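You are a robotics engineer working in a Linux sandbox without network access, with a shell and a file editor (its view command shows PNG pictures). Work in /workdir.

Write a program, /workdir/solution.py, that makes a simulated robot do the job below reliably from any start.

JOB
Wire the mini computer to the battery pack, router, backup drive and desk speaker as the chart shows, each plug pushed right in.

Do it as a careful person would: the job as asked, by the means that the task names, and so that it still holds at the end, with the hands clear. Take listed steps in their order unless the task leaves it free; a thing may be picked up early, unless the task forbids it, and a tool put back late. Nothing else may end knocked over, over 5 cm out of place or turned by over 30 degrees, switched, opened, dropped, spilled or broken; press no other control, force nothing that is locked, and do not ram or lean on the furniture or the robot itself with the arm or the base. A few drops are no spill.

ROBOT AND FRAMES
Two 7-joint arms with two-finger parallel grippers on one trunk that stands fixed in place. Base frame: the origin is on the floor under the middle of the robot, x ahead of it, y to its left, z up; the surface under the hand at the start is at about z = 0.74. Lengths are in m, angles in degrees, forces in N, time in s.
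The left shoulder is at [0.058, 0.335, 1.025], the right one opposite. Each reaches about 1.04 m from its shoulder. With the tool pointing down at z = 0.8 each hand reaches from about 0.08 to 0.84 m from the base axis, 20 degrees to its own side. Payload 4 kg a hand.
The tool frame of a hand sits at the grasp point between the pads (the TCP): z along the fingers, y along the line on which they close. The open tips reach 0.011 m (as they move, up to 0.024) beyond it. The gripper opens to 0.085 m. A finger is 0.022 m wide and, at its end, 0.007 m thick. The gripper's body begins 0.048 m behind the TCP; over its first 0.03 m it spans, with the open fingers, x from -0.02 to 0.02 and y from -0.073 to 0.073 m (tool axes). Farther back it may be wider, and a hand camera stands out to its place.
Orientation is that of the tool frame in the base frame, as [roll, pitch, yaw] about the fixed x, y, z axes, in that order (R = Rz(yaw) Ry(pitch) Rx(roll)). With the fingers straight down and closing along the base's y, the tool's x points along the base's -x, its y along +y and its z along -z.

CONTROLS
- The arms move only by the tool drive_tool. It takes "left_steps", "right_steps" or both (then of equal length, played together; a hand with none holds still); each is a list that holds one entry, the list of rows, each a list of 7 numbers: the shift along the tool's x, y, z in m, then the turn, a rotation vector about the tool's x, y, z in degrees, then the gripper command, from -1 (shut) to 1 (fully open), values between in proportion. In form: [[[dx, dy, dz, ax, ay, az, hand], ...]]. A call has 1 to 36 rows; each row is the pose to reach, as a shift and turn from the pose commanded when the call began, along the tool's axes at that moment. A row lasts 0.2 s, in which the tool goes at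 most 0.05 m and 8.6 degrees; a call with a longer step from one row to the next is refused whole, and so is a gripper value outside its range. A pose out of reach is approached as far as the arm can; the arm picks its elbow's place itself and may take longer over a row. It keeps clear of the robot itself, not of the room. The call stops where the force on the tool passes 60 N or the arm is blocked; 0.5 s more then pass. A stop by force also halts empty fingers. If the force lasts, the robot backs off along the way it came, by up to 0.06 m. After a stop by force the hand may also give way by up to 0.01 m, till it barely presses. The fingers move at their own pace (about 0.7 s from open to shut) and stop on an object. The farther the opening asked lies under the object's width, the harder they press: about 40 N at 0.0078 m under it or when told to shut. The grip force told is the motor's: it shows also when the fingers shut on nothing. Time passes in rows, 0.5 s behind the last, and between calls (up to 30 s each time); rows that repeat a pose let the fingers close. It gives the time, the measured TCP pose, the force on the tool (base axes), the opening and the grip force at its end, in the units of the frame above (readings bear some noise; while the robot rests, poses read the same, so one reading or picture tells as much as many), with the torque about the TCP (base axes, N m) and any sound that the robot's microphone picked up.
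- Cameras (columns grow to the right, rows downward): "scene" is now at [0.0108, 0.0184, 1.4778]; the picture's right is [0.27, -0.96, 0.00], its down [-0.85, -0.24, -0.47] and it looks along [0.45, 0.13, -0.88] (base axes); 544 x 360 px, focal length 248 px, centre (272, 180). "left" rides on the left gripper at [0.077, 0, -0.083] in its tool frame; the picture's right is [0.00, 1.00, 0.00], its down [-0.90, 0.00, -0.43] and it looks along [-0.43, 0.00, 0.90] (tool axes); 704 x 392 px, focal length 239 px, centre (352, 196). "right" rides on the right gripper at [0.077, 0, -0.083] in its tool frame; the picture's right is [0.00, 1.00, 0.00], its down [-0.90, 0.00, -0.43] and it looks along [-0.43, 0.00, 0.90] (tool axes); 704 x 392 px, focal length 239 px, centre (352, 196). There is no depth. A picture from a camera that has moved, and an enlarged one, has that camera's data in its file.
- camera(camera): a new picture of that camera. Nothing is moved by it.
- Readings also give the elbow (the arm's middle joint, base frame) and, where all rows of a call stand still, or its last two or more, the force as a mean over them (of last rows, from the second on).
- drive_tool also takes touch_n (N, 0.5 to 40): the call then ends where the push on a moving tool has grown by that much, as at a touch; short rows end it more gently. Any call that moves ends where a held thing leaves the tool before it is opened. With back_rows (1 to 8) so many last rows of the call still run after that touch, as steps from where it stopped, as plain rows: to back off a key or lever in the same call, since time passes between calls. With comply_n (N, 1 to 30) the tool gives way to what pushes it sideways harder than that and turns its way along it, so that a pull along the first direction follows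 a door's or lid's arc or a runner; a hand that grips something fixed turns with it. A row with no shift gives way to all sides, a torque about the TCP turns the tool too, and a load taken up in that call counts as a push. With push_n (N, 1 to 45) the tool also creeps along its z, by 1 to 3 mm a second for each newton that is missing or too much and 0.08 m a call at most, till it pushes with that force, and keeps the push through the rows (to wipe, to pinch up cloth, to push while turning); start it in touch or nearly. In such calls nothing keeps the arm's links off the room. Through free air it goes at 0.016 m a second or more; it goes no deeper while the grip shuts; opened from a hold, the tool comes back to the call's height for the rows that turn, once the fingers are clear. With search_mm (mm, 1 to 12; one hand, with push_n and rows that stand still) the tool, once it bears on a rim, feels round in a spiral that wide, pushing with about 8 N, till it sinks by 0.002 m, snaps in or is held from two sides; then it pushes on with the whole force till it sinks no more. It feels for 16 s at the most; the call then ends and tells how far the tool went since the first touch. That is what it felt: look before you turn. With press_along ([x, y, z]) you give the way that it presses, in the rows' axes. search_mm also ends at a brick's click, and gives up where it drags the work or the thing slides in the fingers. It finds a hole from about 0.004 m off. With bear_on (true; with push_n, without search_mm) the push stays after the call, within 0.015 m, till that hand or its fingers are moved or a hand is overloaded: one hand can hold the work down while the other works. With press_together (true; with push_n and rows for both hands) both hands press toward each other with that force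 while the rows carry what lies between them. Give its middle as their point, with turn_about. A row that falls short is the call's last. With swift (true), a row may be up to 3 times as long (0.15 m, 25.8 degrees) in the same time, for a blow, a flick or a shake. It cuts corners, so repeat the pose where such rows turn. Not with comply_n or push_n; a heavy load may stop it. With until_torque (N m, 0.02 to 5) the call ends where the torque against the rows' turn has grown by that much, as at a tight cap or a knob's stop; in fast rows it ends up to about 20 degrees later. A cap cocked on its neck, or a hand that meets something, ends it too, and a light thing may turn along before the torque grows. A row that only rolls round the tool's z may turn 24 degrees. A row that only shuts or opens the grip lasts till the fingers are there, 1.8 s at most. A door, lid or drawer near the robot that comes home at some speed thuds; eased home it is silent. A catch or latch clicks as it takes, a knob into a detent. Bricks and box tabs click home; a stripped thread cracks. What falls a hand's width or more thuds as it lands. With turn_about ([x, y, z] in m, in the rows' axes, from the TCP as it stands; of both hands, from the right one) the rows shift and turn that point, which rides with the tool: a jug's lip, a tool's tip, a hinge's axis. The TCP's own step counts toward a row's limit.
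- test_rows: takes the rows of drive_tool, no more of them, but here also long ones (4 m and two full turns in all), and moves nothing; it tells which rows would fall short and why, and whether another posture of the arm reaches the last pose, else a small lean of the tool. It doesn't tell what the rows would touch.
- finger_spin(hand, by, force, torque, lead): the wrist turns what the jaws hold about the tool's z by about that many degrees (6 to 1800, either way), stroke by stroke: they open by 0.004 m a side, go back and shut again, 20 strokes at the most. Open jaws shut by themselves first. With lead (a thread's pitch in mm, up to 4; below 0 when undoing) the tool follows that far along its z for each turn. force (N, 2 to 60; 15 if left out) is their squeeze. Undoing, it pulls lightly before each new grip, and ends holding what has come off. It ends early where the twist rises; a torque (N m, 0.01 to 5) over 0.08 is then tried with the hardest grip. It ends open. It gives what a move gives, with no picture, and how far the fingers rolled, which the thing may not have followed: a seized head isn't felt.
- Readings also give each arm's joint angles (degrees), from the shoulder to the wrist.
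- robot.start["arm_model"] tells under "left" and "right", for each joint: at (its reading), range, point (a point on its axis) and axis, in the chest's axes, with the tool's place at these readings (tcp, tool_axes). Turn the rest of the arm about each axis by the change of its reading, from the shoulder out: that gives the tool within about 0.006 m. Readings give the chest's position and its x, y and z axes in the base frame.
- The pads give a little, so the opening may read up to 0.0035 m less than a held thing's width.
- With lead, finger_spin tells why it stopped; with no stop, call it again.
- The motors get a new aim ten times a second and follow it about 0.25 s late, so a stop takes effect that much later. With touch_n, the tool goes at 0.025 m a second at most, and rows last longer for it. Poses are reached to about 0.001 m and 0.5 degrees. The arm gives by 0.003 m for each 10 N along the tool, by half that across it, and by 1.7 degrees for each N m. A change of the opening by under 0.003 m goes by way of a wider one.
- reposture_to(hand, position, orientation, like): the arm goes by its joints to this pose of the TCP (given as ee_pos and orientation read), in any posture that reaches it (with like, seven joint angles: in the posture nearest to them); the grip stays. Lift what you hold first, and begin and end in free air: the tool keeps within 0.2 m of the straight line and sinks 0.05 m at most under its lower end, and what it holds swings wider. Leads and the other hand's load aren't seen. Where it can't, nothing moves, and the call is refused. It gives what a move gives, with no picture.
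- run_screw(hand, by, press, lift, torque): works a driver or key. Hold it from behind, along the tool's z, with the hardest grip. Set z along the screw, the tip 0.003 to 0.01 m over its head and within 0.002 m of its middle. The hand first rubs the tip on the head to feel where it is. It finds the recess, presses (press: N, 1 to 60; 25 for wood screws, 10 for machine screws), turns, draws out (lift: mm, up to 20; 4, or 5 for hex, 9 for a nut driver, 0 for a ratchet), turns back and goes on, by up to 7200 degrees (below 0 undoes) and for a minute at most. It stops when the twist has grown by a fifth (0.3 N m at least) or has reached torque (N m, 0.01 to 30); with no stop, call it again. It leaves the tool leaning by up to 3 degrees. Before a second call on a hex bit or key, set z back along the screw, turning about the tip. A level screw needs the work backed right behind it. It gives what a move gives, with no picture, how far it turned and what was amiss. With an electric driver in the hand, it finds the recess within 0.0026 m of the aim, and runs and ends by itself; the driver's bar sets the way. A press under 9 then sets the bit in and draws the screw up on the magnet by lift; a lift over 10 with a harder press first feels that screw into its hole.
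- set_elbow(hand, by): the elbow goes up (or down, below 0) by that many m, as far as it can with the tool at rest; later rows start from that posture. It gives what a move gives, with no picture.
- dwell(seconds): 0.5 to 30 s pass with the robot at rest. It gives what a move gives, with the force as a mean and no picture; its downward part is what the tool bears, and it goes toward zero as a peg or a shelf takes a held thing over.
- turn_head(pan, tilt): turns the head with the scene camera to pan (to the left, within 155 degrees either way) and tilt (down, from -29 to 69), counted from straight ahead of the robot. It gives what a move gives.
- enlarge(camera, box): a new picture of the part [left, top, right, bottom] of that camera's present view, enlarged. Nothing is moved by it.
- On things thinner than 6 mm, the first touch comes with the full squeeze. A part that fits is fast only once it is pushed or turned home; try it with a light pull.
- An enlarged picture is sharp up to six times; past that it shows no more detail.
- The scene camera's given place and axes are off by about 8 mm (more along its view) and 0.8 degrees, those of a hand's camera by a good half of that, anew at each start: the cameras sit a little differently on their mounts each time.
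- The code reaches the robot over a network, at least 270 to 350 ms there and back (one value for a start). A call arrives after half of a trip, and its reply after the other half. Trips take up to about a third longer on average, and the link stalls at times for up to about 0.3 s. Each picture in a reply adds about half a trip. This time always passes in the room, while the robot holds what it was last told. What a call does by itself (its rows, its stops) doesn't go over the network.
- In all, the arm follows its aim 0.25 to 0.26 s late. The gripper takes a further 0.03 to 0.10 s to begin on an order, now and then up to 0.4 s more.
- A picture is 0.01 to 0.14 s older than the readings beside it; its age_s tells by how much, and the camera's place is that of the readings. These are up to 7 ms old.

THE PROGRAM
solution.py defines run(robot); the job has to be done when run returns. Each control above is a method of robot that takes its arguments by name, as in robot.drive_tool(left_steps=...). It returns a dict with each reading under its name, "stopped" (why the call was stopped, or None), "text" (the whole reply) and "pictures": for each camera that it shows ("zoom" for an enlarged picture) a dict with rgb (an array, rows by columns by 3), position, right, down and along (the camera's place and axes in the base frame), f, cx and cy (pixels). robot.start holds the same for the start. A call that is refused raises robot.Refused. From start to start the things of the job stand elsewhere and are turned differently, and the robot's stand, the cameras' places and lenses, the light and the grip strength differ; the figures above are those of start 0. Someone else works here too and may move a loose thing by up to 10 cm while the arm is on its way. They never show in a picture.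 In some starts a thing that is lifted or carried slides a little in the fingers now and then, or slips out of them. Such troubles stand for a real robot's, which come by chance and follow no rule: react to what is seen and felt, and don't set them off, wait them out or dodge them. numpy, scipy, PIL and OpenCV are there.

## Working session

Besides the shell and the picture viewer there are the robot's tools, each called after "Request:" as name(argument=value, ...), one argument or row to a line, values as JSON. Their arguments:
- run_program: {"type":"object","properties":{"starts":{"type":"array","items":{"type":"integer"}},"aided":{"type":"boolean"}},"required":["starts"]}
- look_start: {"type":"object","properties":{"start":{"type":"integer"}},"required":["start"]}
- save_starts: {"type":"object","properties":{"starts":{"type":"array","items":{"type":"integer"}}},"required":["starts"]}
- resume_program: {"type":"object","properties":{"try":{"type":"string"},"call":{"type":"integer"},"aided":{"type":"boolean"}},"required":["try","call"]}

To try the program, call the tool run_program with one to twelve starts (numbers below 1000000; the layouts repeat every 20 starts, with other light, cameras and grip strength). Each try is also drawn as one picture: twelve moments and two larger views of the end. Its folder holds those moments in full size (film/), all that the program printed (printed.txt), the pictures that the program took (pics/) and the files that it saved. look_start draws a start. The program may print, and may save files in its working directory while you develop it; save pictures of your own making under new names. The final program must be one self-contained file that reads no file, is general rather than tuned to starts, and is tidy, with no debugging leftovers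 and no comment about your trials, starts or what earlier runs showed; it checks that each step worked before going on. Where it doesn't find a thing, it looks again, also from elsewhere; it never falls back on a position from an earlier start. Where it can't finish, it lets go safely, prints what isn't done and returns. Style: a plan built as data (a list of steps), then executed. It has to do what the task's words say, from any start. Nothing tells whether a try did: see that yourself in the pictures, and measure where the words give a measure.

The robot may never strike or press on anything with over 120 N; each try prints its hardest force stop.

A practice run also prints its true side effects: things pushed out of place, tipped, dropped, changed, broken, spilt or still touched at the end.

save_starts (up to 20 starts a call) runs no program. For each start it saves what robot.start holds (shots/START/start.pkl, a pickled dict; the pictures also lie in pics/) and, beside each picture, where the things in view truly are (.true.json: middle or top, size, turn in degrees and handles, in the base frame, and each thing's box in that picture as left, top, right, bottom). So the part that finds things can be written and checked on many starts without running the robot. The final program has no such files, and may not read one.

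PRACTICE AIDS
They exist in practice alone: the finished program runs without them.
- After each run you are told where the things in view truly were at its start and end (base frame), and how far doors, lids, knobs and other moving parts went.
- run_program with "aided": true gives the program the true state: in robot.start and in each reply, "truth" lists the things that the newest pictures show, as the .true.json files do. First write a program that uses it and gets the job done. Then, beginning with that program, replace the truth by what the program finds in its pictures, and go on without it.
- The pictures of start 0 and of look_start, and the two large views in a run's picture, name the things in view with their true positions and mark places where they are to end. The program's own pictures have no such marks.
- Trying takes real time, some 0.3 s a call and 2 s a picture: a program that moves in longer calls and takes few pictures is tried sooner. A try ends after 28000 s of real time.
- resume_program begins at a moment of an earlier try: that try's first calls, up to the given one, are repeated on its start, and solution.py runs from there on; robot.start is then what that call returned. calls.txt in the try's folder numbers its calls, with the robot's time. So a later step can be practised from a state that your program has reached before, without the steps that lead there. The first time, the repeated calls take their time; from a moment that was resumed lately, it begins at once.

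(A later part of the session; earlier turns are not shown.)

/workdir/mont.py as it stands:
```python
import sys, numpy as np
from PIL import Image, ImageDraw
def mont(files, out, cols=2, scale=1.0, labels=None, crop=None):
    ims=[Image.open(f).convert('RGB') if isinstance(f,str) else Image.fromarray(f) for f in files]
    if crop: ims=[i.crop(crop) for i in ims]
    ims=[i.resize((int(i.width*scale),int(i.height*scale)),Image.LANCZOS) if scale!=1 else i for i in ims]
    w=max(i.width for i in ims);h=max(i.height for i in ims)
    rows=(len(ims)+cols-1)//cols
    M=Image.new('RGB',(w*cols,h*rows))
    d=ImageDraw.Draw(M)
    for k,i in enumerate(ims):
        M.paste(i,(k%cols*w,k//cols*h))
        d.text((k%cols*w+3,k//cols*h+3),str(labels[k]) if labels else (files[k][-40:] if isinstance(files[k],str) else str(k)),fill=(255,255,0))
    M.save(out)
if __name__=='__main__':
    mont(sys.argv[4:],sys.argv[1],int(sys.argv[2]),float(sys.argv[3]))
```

View /workdir/v/a.png

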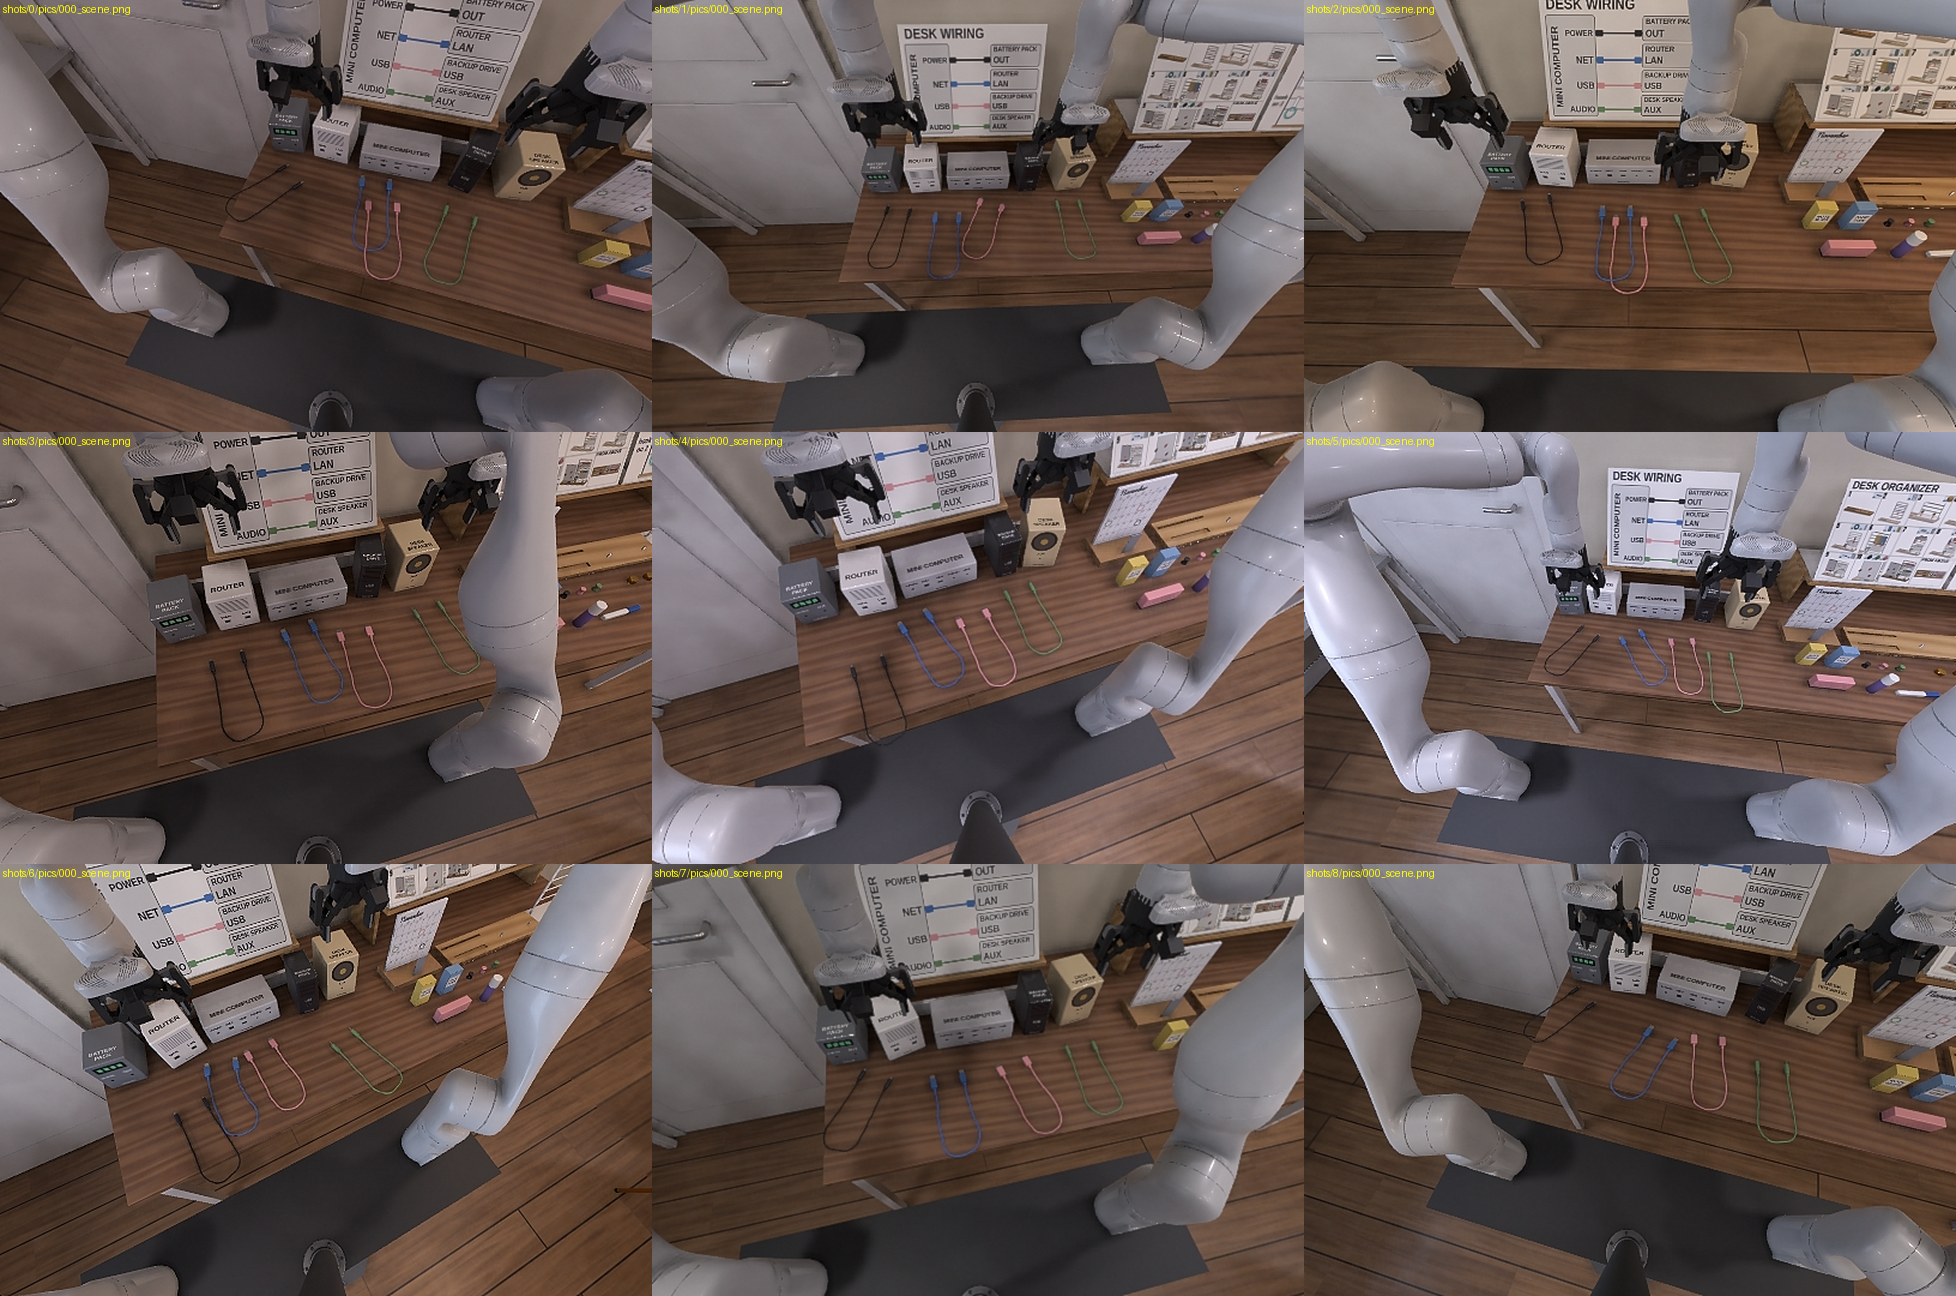

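View /workdir/v/b.png

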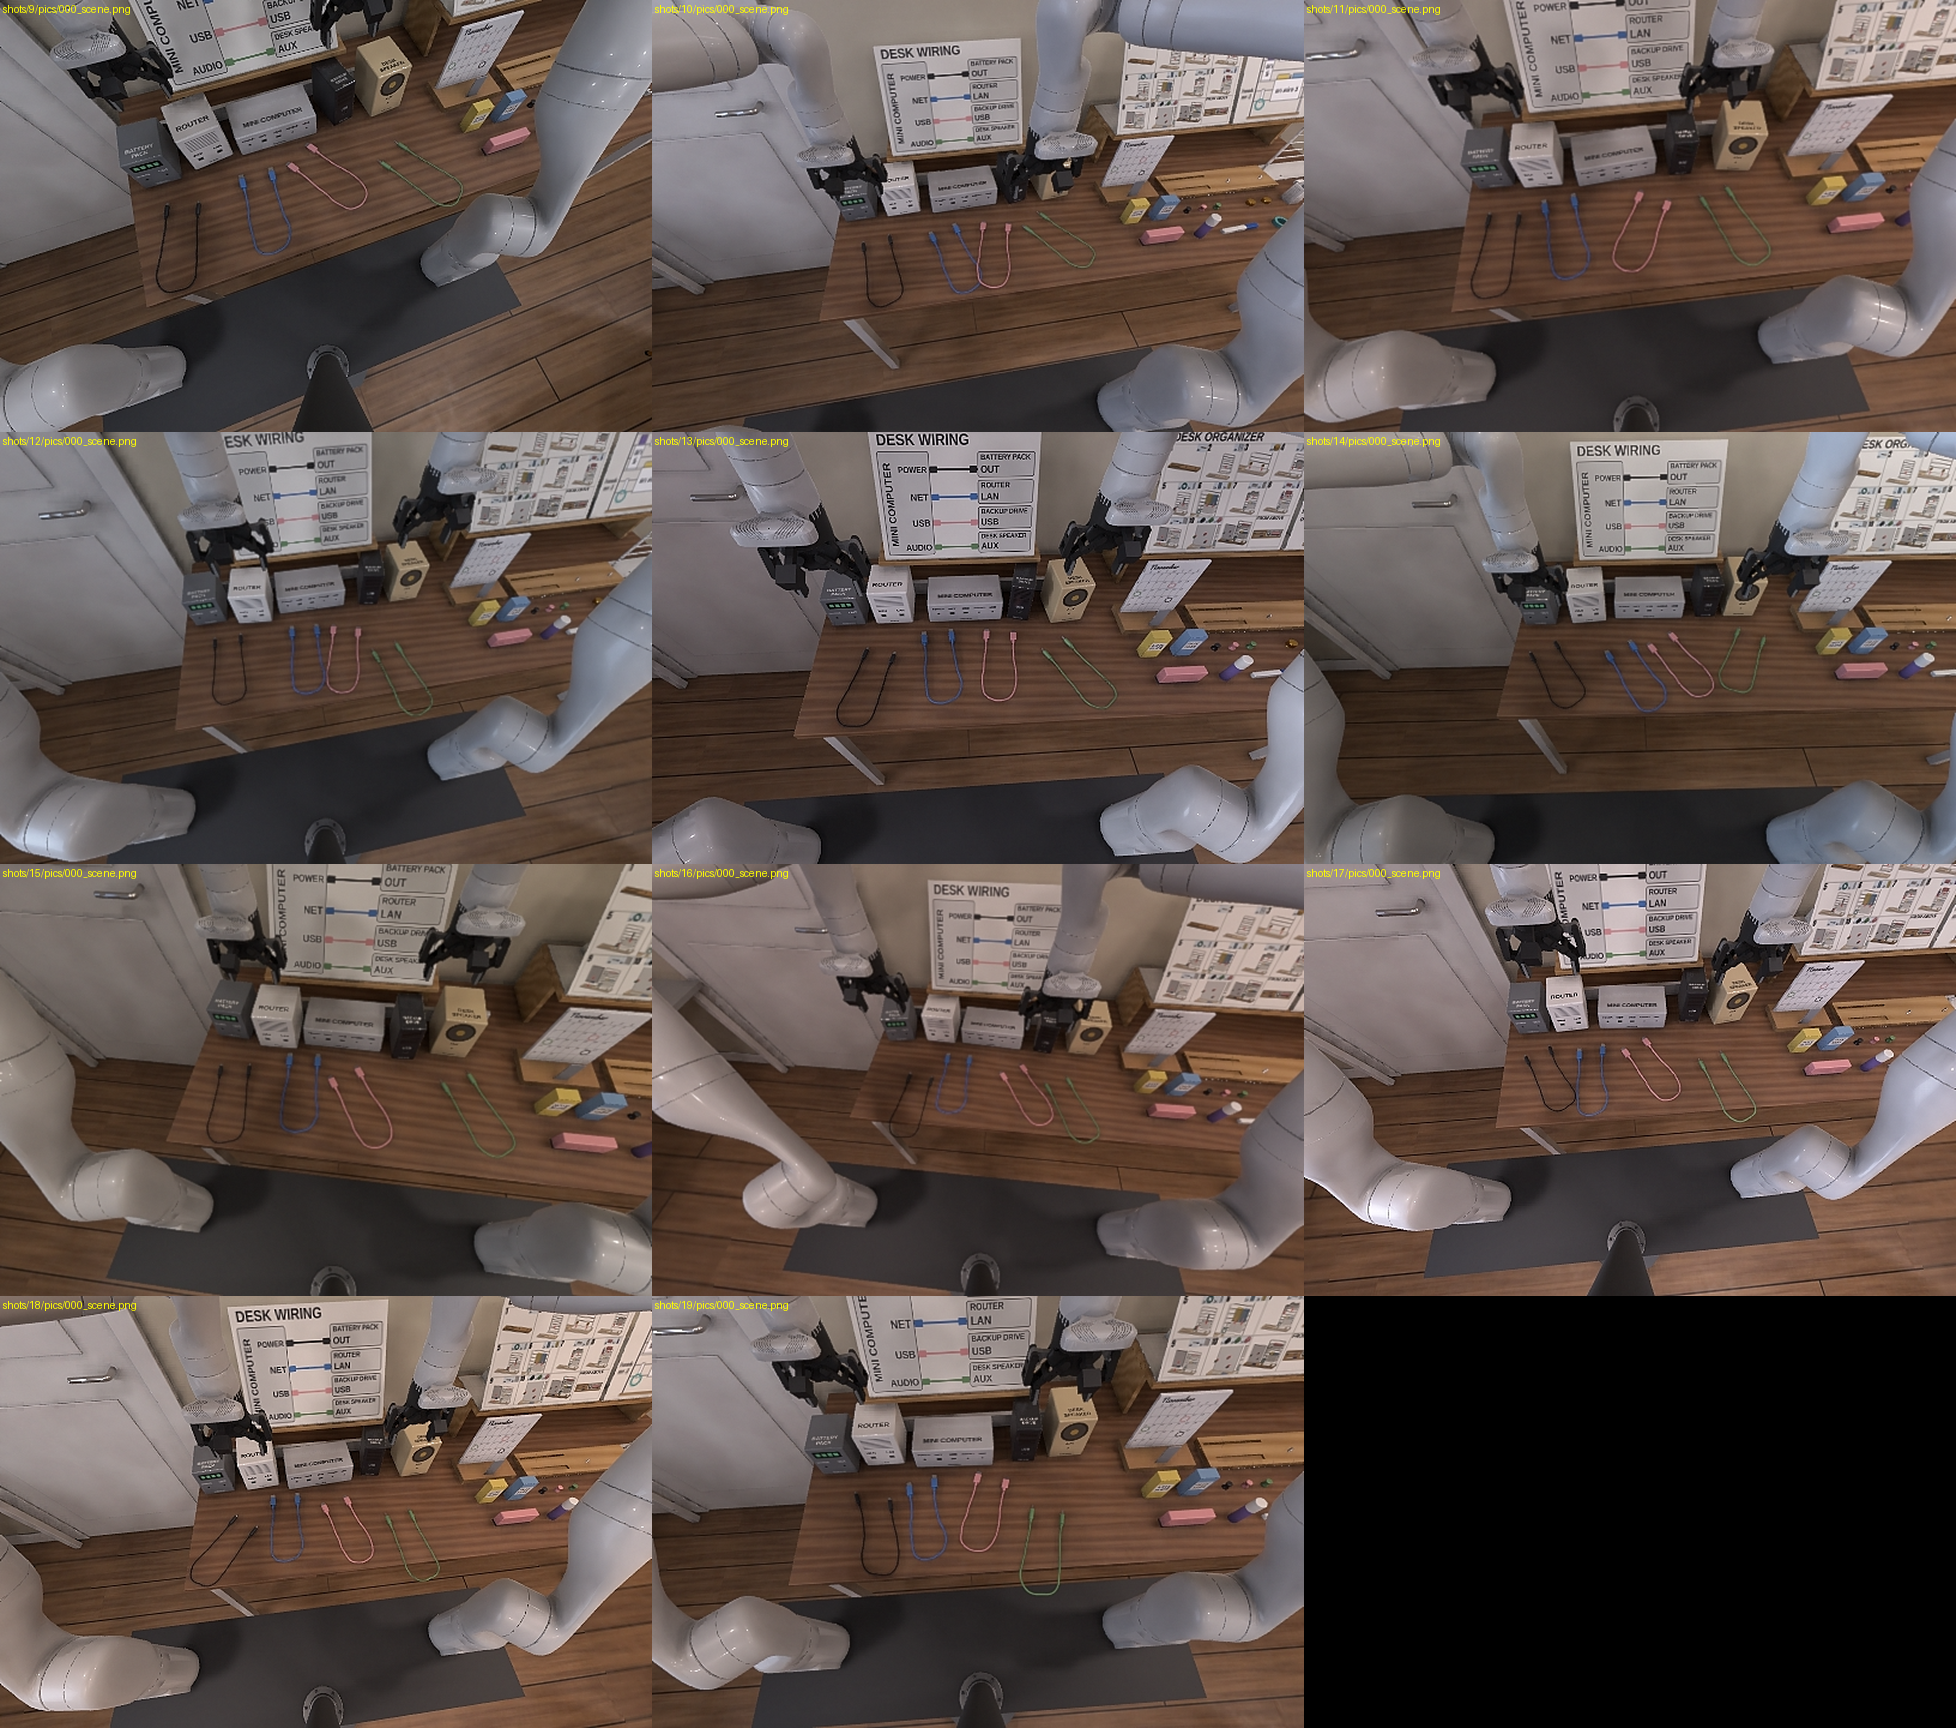

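```bash
cd /workdir; cat > lib0.py <<'E'
import numpy as np, cv2, pickle
from scipy.spatial.transform import Rotation as Rot
from PIL import Image

def tool_R(yaw=0., lean=0., flip=False):
    """yaw 0: camera toward robot. lean>0: fingers point forward."""
    base=np.diag([-1.,1.,-1.])
    R=Rot.from_euler('z',yaw,degrees=True).as_matrix()@Rot.from_euler('y',-lean,degrees=True).as_matrix()@base
    if flip: R=R@np.diag([-1.,-1.,1.])
    return R
class Bot:
    def __init__(s,robot):
        s.r=robot; s.last=robot.start; s.cmd={}; s.grip={'left':1.,'right':1.}
        for h in('left','right'): s.cmd[h]=s.pose(h)
    def pose(s,h):
        return np.array(s.last[h+'_ee_pos']),Rot.from_euler('xyz',s.last[h+'_orientation'],degrees=True).as_matrix()
    def go(s,h,p,R=None,grip=None,step=0.04,astep=8,hold=0,**kw):
        p0,R0=s.cmd[h]
        if R is None:R=R0
        if grip is not None:s.grip[h]=grip
        p=np.array(p,float)
        d=R0.T@(p-p0); rv=Rot.from_matrix(R0.T@R).as_rotvec(degrees=True)
        n=int(max(1,np.ceil(np.linalg.norm(d)/step),np.ceil(np.linalg.norm(rv)/astep)))
        if n+hold>36:
            s.go(h,(p+p0)/2,R0@Rot.from_rotvec(rv/2,degrees=True).as_matrix(),step=step,astep=astep,**kw)
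            return s.go(h,p,R,step=step,astep=astep,hold=hold,**kw)
        rows=[[*map(float,d*k/n),*map(float,rv*k/n),float(s.grip[h])] for k in range(1,n+1)]
        rows+=[rows[-1]]*hold
        s.last=s.r.drive_tool(**{h+'_steps':[rows]},**kw)
        s.cmd[h]=(p,R) if not s.last['stopped'] else s.pose(h)
        return s.last
def proj(pic,P):
    d=np.asarray(P,float)-pic['position']
    z=d@pic['along']
    return np.stack([pic['cx']+pic['f']*(d@pic['right'])/z,pic['cy']+pic['f']*(d@pic['down'])/z],-1)
E
cat > ex1.py <<'E'
def run(robot):
    b=Bot(robot)
    print(robot.start.get('truth'))
    r=robot.enlarge(camera='scene',box=[215,70,335,150]); print(r['text']); print({k:(v if k!='rgb' else v.shape) for k,v in r['pictures']['zoom'].items()})
    robot.enlarge(camera='scene',box=[295,90,385,160])
    robot.enlarge(camera='scene',box=[365,100,480,180])
    r=b.go('left',[0.42,0.2,0.85],tool_R(0,20)); print(r['text'], r['pictures'].keys())
    r=robot.camera(camera='left'); print(r['text'])
    print(r.get('truth'))
    for box in ([150,60,350,200],[300,60,500,200],[0,60,200,200]):
        robot.enlarge(camera='left',box=box)
    b.go('left',[0.42,0.3,1.0],tool_R(0,0))
    r=b.go('right',[0.46,-0.03,0.83],tool_R(0,20)); print(r['text'])
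    r=robot.camera(camera='right')
    for box in ([150,60,350,200],[300,60,500,200],[250,100,450,300]):
        robot.enlarge(camera='right',box=box)
E
cat lib0.py ex1.py > solution.py
```

```text
(no output)
```

Request:
run_program(
  starts=[0],
  aided=true,
)

```text
start 0: the program ran to its end; ended at 13 s after 14 calls; force stops 0; side effects: none; picture: runs/002_start0/film.png
truly, at the start (base frame, m): power lead middle [0.385, 0.35, 0.742]; power plug middle [0.509, 0.308, 0.746], turned -127.0 degrees; power plug middle [0.461, 0.244, 0.746], turned -127.0 degrees; network lead middle [0.401, 0.009, 0.743]; network plug middle [0.522, 0.062, 0.746], turned -84.0 degrees; network plug middle [0.53, -0.018, 0.746], turned -84.0 degrees; data lead middle [0.335, -0.034, 0.743]; data plug middle [0.45, 0.028, 0.745], turned -80.0 degrees; data plug middle [0.464, -0.051, 0.745], turned -80.0 degrees; audio lead middle [0.364, -0.2, 0.742]; audio plug middle [0.495, -0.184, 0.745], turned -101.0 degrees; audio plug middle [0.48, -0.263, 0.745], turned -101.0 degrees; router middle [0.641, 0.171, 0.805], turned -93.0 degrees; battery pack middle [0.637, 0.318, 0.797], turned -82.0 degrees; backup drive middle [0.631, -0.226, 0.81], turned -104.0 degrees; desk speaker middle [0.64, -0.358, 0.815], turned -83.0 degrees
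truly, at the end (base frame, m): power lead middle [0.385, 0.35, 0.742]; power plug middle [0.509, 0.308, 0.746], turned -127.0 degrees; power plug middle [0.461, 0.244, 0.746], turned -127.0 degrees; network lead middle [0.401, 0.009, 0.743]; network plug middle [0.522, 0.062, 0.746], turned -84.0 degrees; network plug middle [0.53, -0.018, 0.746], turned -84.0 degrees; data lead middle [0.335, -0.034, 0.743]; data plug middle [0.45, 0.028, 0.745], turned -80.0 degrees; data plug middle [0.464, -0.051, 0.745], turned -80.0 degrees; audio lead middle [0.364, -0.2, 0.742]; audio plug middle [0.495, -0.184, 0.745], turned -101.0 degrees; audio plug middle [0.48, -0.263, 0.745], turned -101.0 degrees; mini computer middle [0.636, -0.024, 0.779], turned -88.0 degrees; backup drive middle [0.631, -0.226, 0.81], turned -104.0 degrees; router middle [0.641, 0.171, 0.805], turned -93.0 degrees; battery pack middle [0.637, 0.318, 0.797], turned -82.0 degrees
'yaw': -84.0, 'tilt': 90, 'foot_top_z': [0.74, 0.753]}, {'name': 'network plug', 'centre': [0.53, -0.018, 0.746], 'size': [0.015, 0.013, 0.051], 'yaw': -84.0, 'tilt': 90, 'foot_top_z': [0.74, 0.753]}, {'name': 'data lead', 'centre': [0.335, -0.034, 0.743], 'corners': [[0.261, -0.011, 0.744], [0.267, -0.075, 0.742], [0.443, -0.055, 0.745], [0.429, 0.024, 0.745]], 'top_z': 0.746}, {'name': 'data plug', 'centre': [0.45, 0.028, 0.745], 'size': [0.017, 0.01, 0.047], 'yaw': -80.0, 'tilt': 90, 'foot_top_z': [0.74, 0.75]}, {'name': 'data plug', 'centre': [0.464, -0.051, 0.745], 'size': [0.017, 0.01, 0.047], 'yaw': -80.0, 'tilt': 90, 'foot_top_z': [0.74, 0.75]}, {'name': 'audio lead', 'centre': [0.364, -0.2, 0.742], 'corners': [[0.289, -0.222, 0.742], [0.456, -0.258, 0.745], [0.471, -0.18, 0.745], [0.299, -0.155, 0.742]], 'top_z': 0.745},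 {'name': 'audio plug', 'centre': [0.495, -0.184, 0.745], 'size': [0.011, 0.011, 0.052], 'yaw': -101.0, 'tilt': 90, 'foot_top_z': [0.74, 0.751]}, {'name': 'audio plug', 'centre': [0.48, -0.263, 0.745], 'size': [0.011, 0.011, 0.052], 'yaw': -101.0, 'tilt': 90, 'foot_top_z': [0.74, 0.751]}, {'name': 'router', 'centre': [0.641, 0.171, 0.805], 'size': [0.11, 0.12, 0.13], 'yaw': -93.0, 'tilt': 0, 'foot_top_z': [0.74, 0.87]}, {'name': 'battery pack', 'centre': [0.637, 0.318, 0.797], 'size': [0.1, 0.12, 0.115], 'yaw': -82.0, 'tilt': 0, 'foot_top_z': [0.74, 0.855]}, {'name': 'mini computer', 'centre': [0.636, -0.024, 0.779], 'size': [0.22, 0.12, 0.078], 'yaw': -88.0, 'tilt': 0, 'foot_top_z': [0.74, 0.818]}, {'name': 'backup drive', 'centre': [0.631, -0.226, 0.81], 'size': [0.065, 0.12, 0.14], 'yaw': -104.0, 'tilt': 0, 'foot_top_z': [0.74, 0.88]}]
clock: 10.4
left_ee_pos: [0.4192, 0.2994, 0.9988]
left_orientation: [-179.9, 0.1, 179.7]
left_force: [-0.6, 0.2, -0.1]
left_ft_torque: [0.0, -0.01, 0.0]
left_gripper_width: 0.0852
left_finger_force: 0.1
left_joint angles: [-47.0, 24.6, -71.6, 102.9, 24.7, 70.5, 148.7]
left_elbow: [0.1698, 0.4606, 1.4098]
right_ee_pos: [0.4589, -0.0303, 0.8311]
right_orientation: [179.9, 19.5, 179.8]
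right_force: [0.3, 0.6, -1.0]
right_ft_torque: [0.0, -0.03, 0.01]
right_gripper_width: 0.0853
right_finger_force: 0.0
right_joint angles: [19.1, 40.6, -39.2, 108.7, 64.9, 43.6, 80.2]
right_elbow: [0.3167, -0.2502, 1.3473]
right joints allow a turn about the tool's z of: [360.0, -100.0]
chest position: [-0.0001, 0.0001, 1.0247]
chest axes: [[1.0, 0.0, 0.0], [0.0, 1.0, 0.0], [0.0, 0.0, 1.0]]
head pan, tilt: [15.4, 62.0]
```

```bash
cd /workdir; ls -R runs/002_start0; cat runs/002_start0/calls.txt; grep -v "^\[{" runs/002_start0/printed.txt | head -70 | cut -c1-400; cd runs/002_start0; python3 ../../mont.py ../../v/a.png 3 1 pics/*.png
```

```text
runs/002_start0:
calls.txt
film
film.png
pics
printed.txt
solution.py

runs/002_start0/film:
00_0s.png
01_0s.png
02_6s.png
03_6s.png
04_6s.png
05_6s.png
06_12s.png
07_12s.png
08_12s.png
09_12s.png
10_13s.png
11_13s.png

runs/002_start0/pics:
000_left.json
000_left.png
000_right.json
000_right.png
000_scene.json
000_scene.png
001_zoom.json
001_zoom.png
002_zoom.json
002_zoom.png
003_zoom.json
003_zoom.png
005_left.json
005_left.png
006_zoom.json
006_zoom.png
007_zoom.json
007_zoom.png
008_zoom.json
008_zoom.png
012_right.json
012_right.png
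013_zoom.json
013_zoom.png
015_zoom.json
015_zoom.png
016_zoom.json
016_zoom.png
1 0.2 s enlarge
2 0.7 s enlarge
3 1.2 s enlarge
4 3.7 s drive_tool
5 4.0 s camera
6 4.5 s enlarge
7 5.0 s enlarge
8 5.5 s enlarge
9 7.8 s drive_tool
10 10.4 s drive_tool
11 10.8 s camera
12 11.2 s enlarge
13 11.7 s enlarge
14 12.2 s enlarge
4.50 times; it has an f, cx and cy of its own
{'position': array([0.0108, 0.0184, 1.4778]), 'right': array([ 0.2664, -0.9639,  0.    ]), 'down': array([-0.8509, -0.2351, -0.4698]), 'along': array([ 0.4529,  0.1251, -0.8828]), 'f': 1116.2, 'cx': 258.5, 'cy': 495.0, 'age_s': 0.042, 'rgb': (360, 544, 3)}
clock: 3.7
left_ee_pos: [0.4196, 0.1999, 0.8495]
left_orientation: [179.9, 19.9, 180.0]
left_force: [-1.1, 0.5, -0.6]
left_ft_torque: [0.0, -0.02, 0.03]
left_gripper_width: 0.0852
left_finger_force: 0.1
left_joint angles: [7.4, 22.1, -24.7, 132.3, 64.1, 20.8, 91.3]
left_elbow: [0.2175, 0.3166, 1.413]
right_ee_pos: [0.4075, -0.2131, 1.1163]
right_orientation: [-180.0, 0.0, 180.0]
right_force: [0.0, 0.2, -0.2]
right_ft_torque: [-0.02, -0.03, -0.02]
right_gripper_width: 0.0853
right_finger_force: 0.1
right_joint angles: [-34.5, 19.7, -74.4, 84.3, 19.0, 90.1, 141.1]
right_elbow: [0.1688, -0.4139, 1.4237]
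left joints allow a turn about the tool's z of: [90.0, -360.0]
chest position: [-0.0001, 0.0001, 1.0247]
chest axes: [[1.0, 0.0, 0.0], [0.0, 1.0, 0.0], [0.0, 0.0, 1.0]]
head pan, tilt: [15.4, 62.0] dict_keys([])
taken
clock: 10.4
left_ee_pos: [0.4192, 0.2994, 0.9988]
left_orientation: [-179.9, 0.1, 179.7]
left_force: [-0.6, 0.2, -0.1]
left_ft_torque: [0.0, -0.01, 0.0]
left_gripper_width: 0.0852
left_finger_force: 0.1
left_joint angles: [-47.0, 24.6, -71.6, 102.9, 24.7, 70.5, 148.7]
left_elbow: [0.1698, 0.4606, 1.4098]
right_ee_pos: [0.4589, -0.0303, 0.8311]
right_orientation: [179.9, 19.5, 179.8]
right_force: [0.3, 0.6, -1.0]
right_ft_torque: [0.0, -0.03, 0.01]
right_gripper_width: 0.0853
right_finger_force: 0.0
right_joint angles: [19.1, 40.6, -39.2, 108.7, 64.9, 43.6, 80.2]
right_elbow: [0.3167, -0.2502, 1.3473]
right joints allow a turn about the tool's z of: [360.0, -100.0]
chest position: [-0.0001, 0.0001, 1.0247]
chest axes: [[1.0, 0.0, 0.0], [0.0, 1.0, 0.0], [0.0, 0.0, 1.0]]
head pan, tilt: [15.4, 62.0]
```

View /workdir/v/a.png

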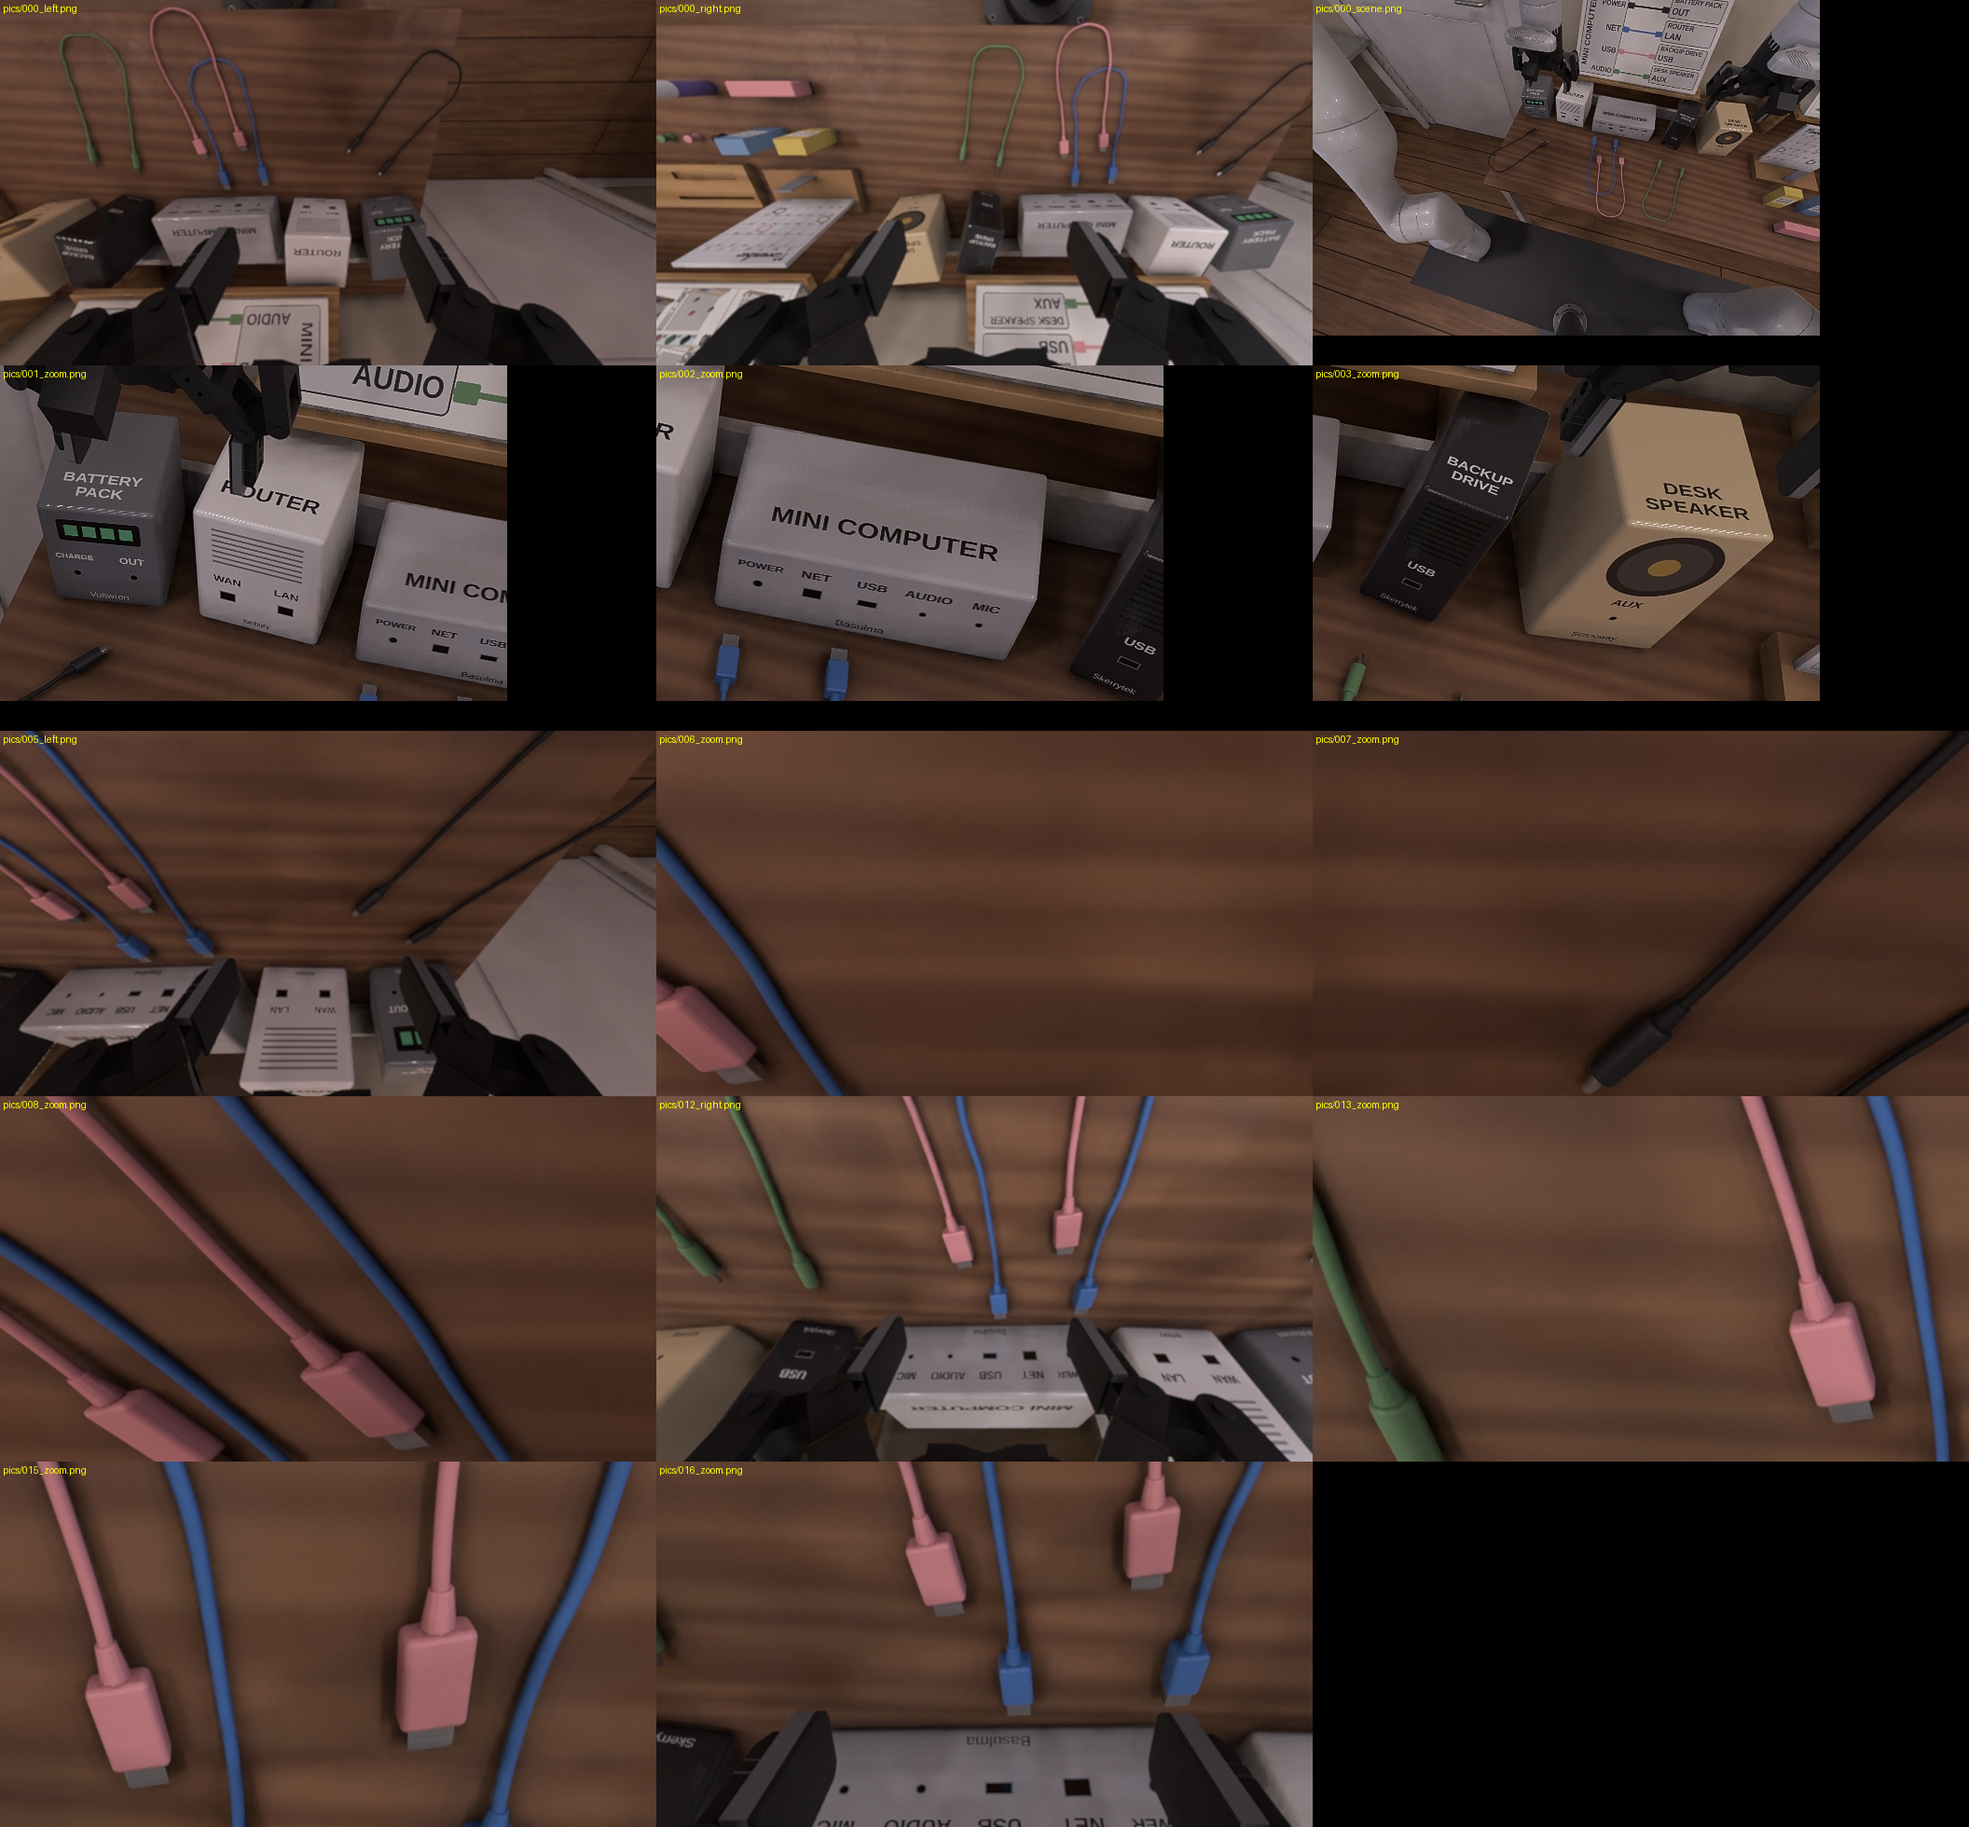

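View /workdir/runs/002_start0/film.png

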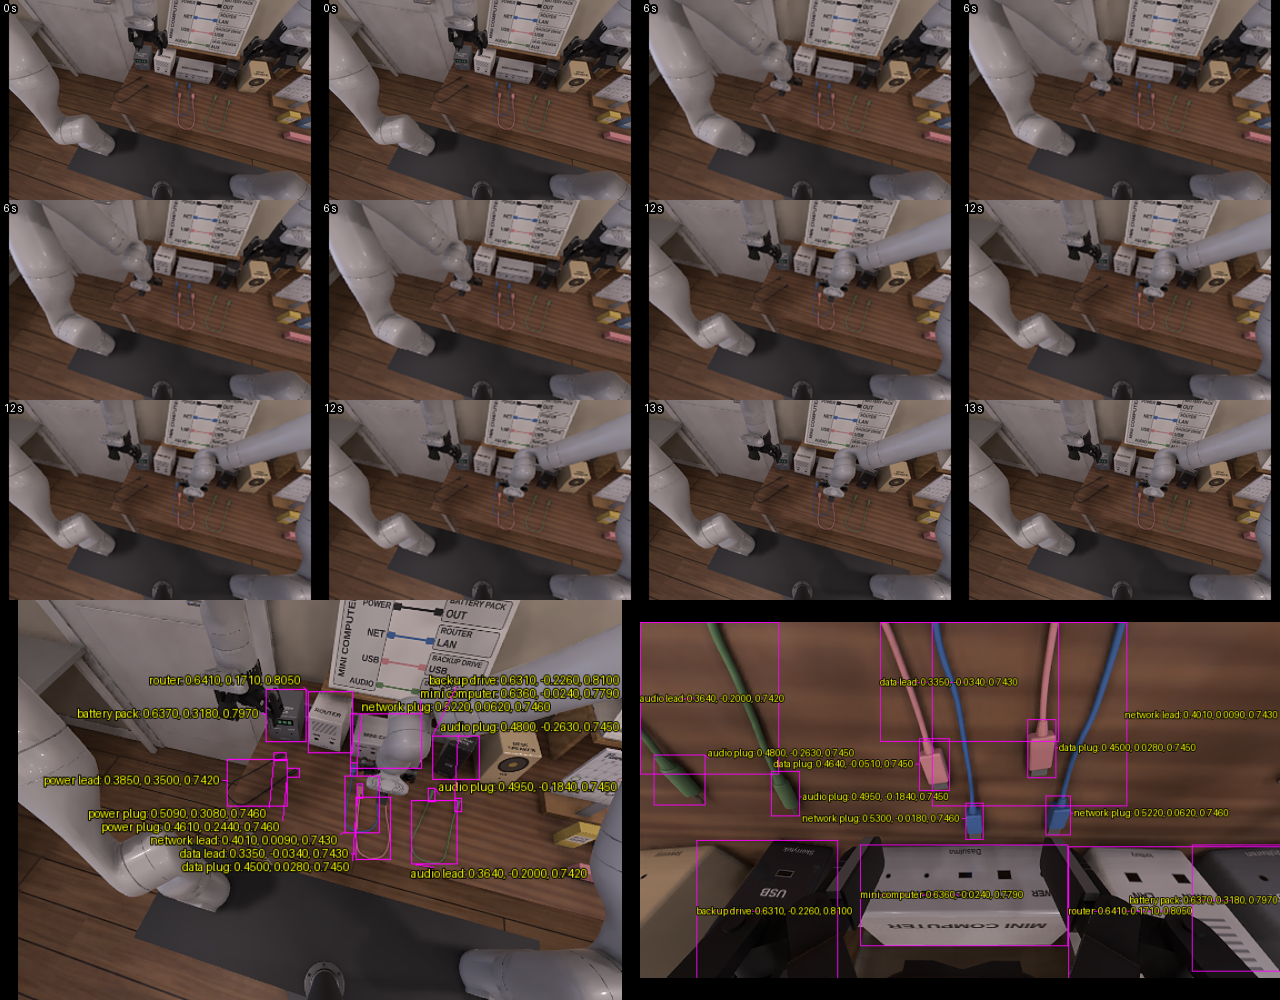

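```bash
cd /workdir; cat > ex2.py <<'E'
import json
def zoom_on(robot,h,pic,P,k):
    u,v=proj(pic,P); w,hh=704/k,392/k
    l=min(max(u-w/2,0),704-w); t=min(max(v-hh/2,0),392-hh)
    return robot.enlarge(camera=h,box=[l,t,l+w,t+hh])
def run(robot):
    b=Bot(robot); T={}; log=[]
    def keep(r,tag):
        for t in r.get('truth',[]):
            if 'plug' not in t['name']: T[t['name']]=t
        for c,p in r['pictures'].items(): log.append((tag,c,p,{k:v for k,v in r.items() if k not in('pictures','text')}))
        return r
    keep(robot.start,'start')
    for h,sg,names in (('left',1,['battery pack','router','mini computer']),('right',-1,['desk speaker','backup drive','mini computer'])):
        b.go(h,[0.40,sg*0.17-0.02,1.05],tool_R(0,15),hold=1)
        keep(robot.camera(camera=h),'survey')
        for n in names:
            t=T[n]; yaw=t['yaw']+90; a=np.array([np.cos(np.radians(yaw)),np.sin(np.radians(yaw)),0])
            F=np.array(t['centre'])-0.06*a; F[2]=0.775
            b.go(h,F-0.07*a+[0,0,0.075],tool_R(yaw,25),hold=1)
            r=keep(robot.camera(camera=h),n)
            keep(zoom_on(robot,h,r['pictures'][h],F+[0,0,0.005],2.2 if 'comp' in n else 3),n)
        for yw in (30,-30):
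            if yw*sg>0: yw*=0.5
            aa=np.array([np.cos(np.radians(yaw+yw)),np.sin(np.radians(yaw+yw)),0])
            b.go(h,F-0.09*aa+[0,0,0.11],tool_R(yaw+yw,10),hold=1)
            r=keep(robot.camera(camera=h),'cal')
        b.go(h,[0.40,sg*0.35,1.05],tool_R(0,0))
    pickle.dump((T,log),open('data.pkl','wb'))
E
cat lib0.py ex2.py > solution.py
```

```text
(no output)
```

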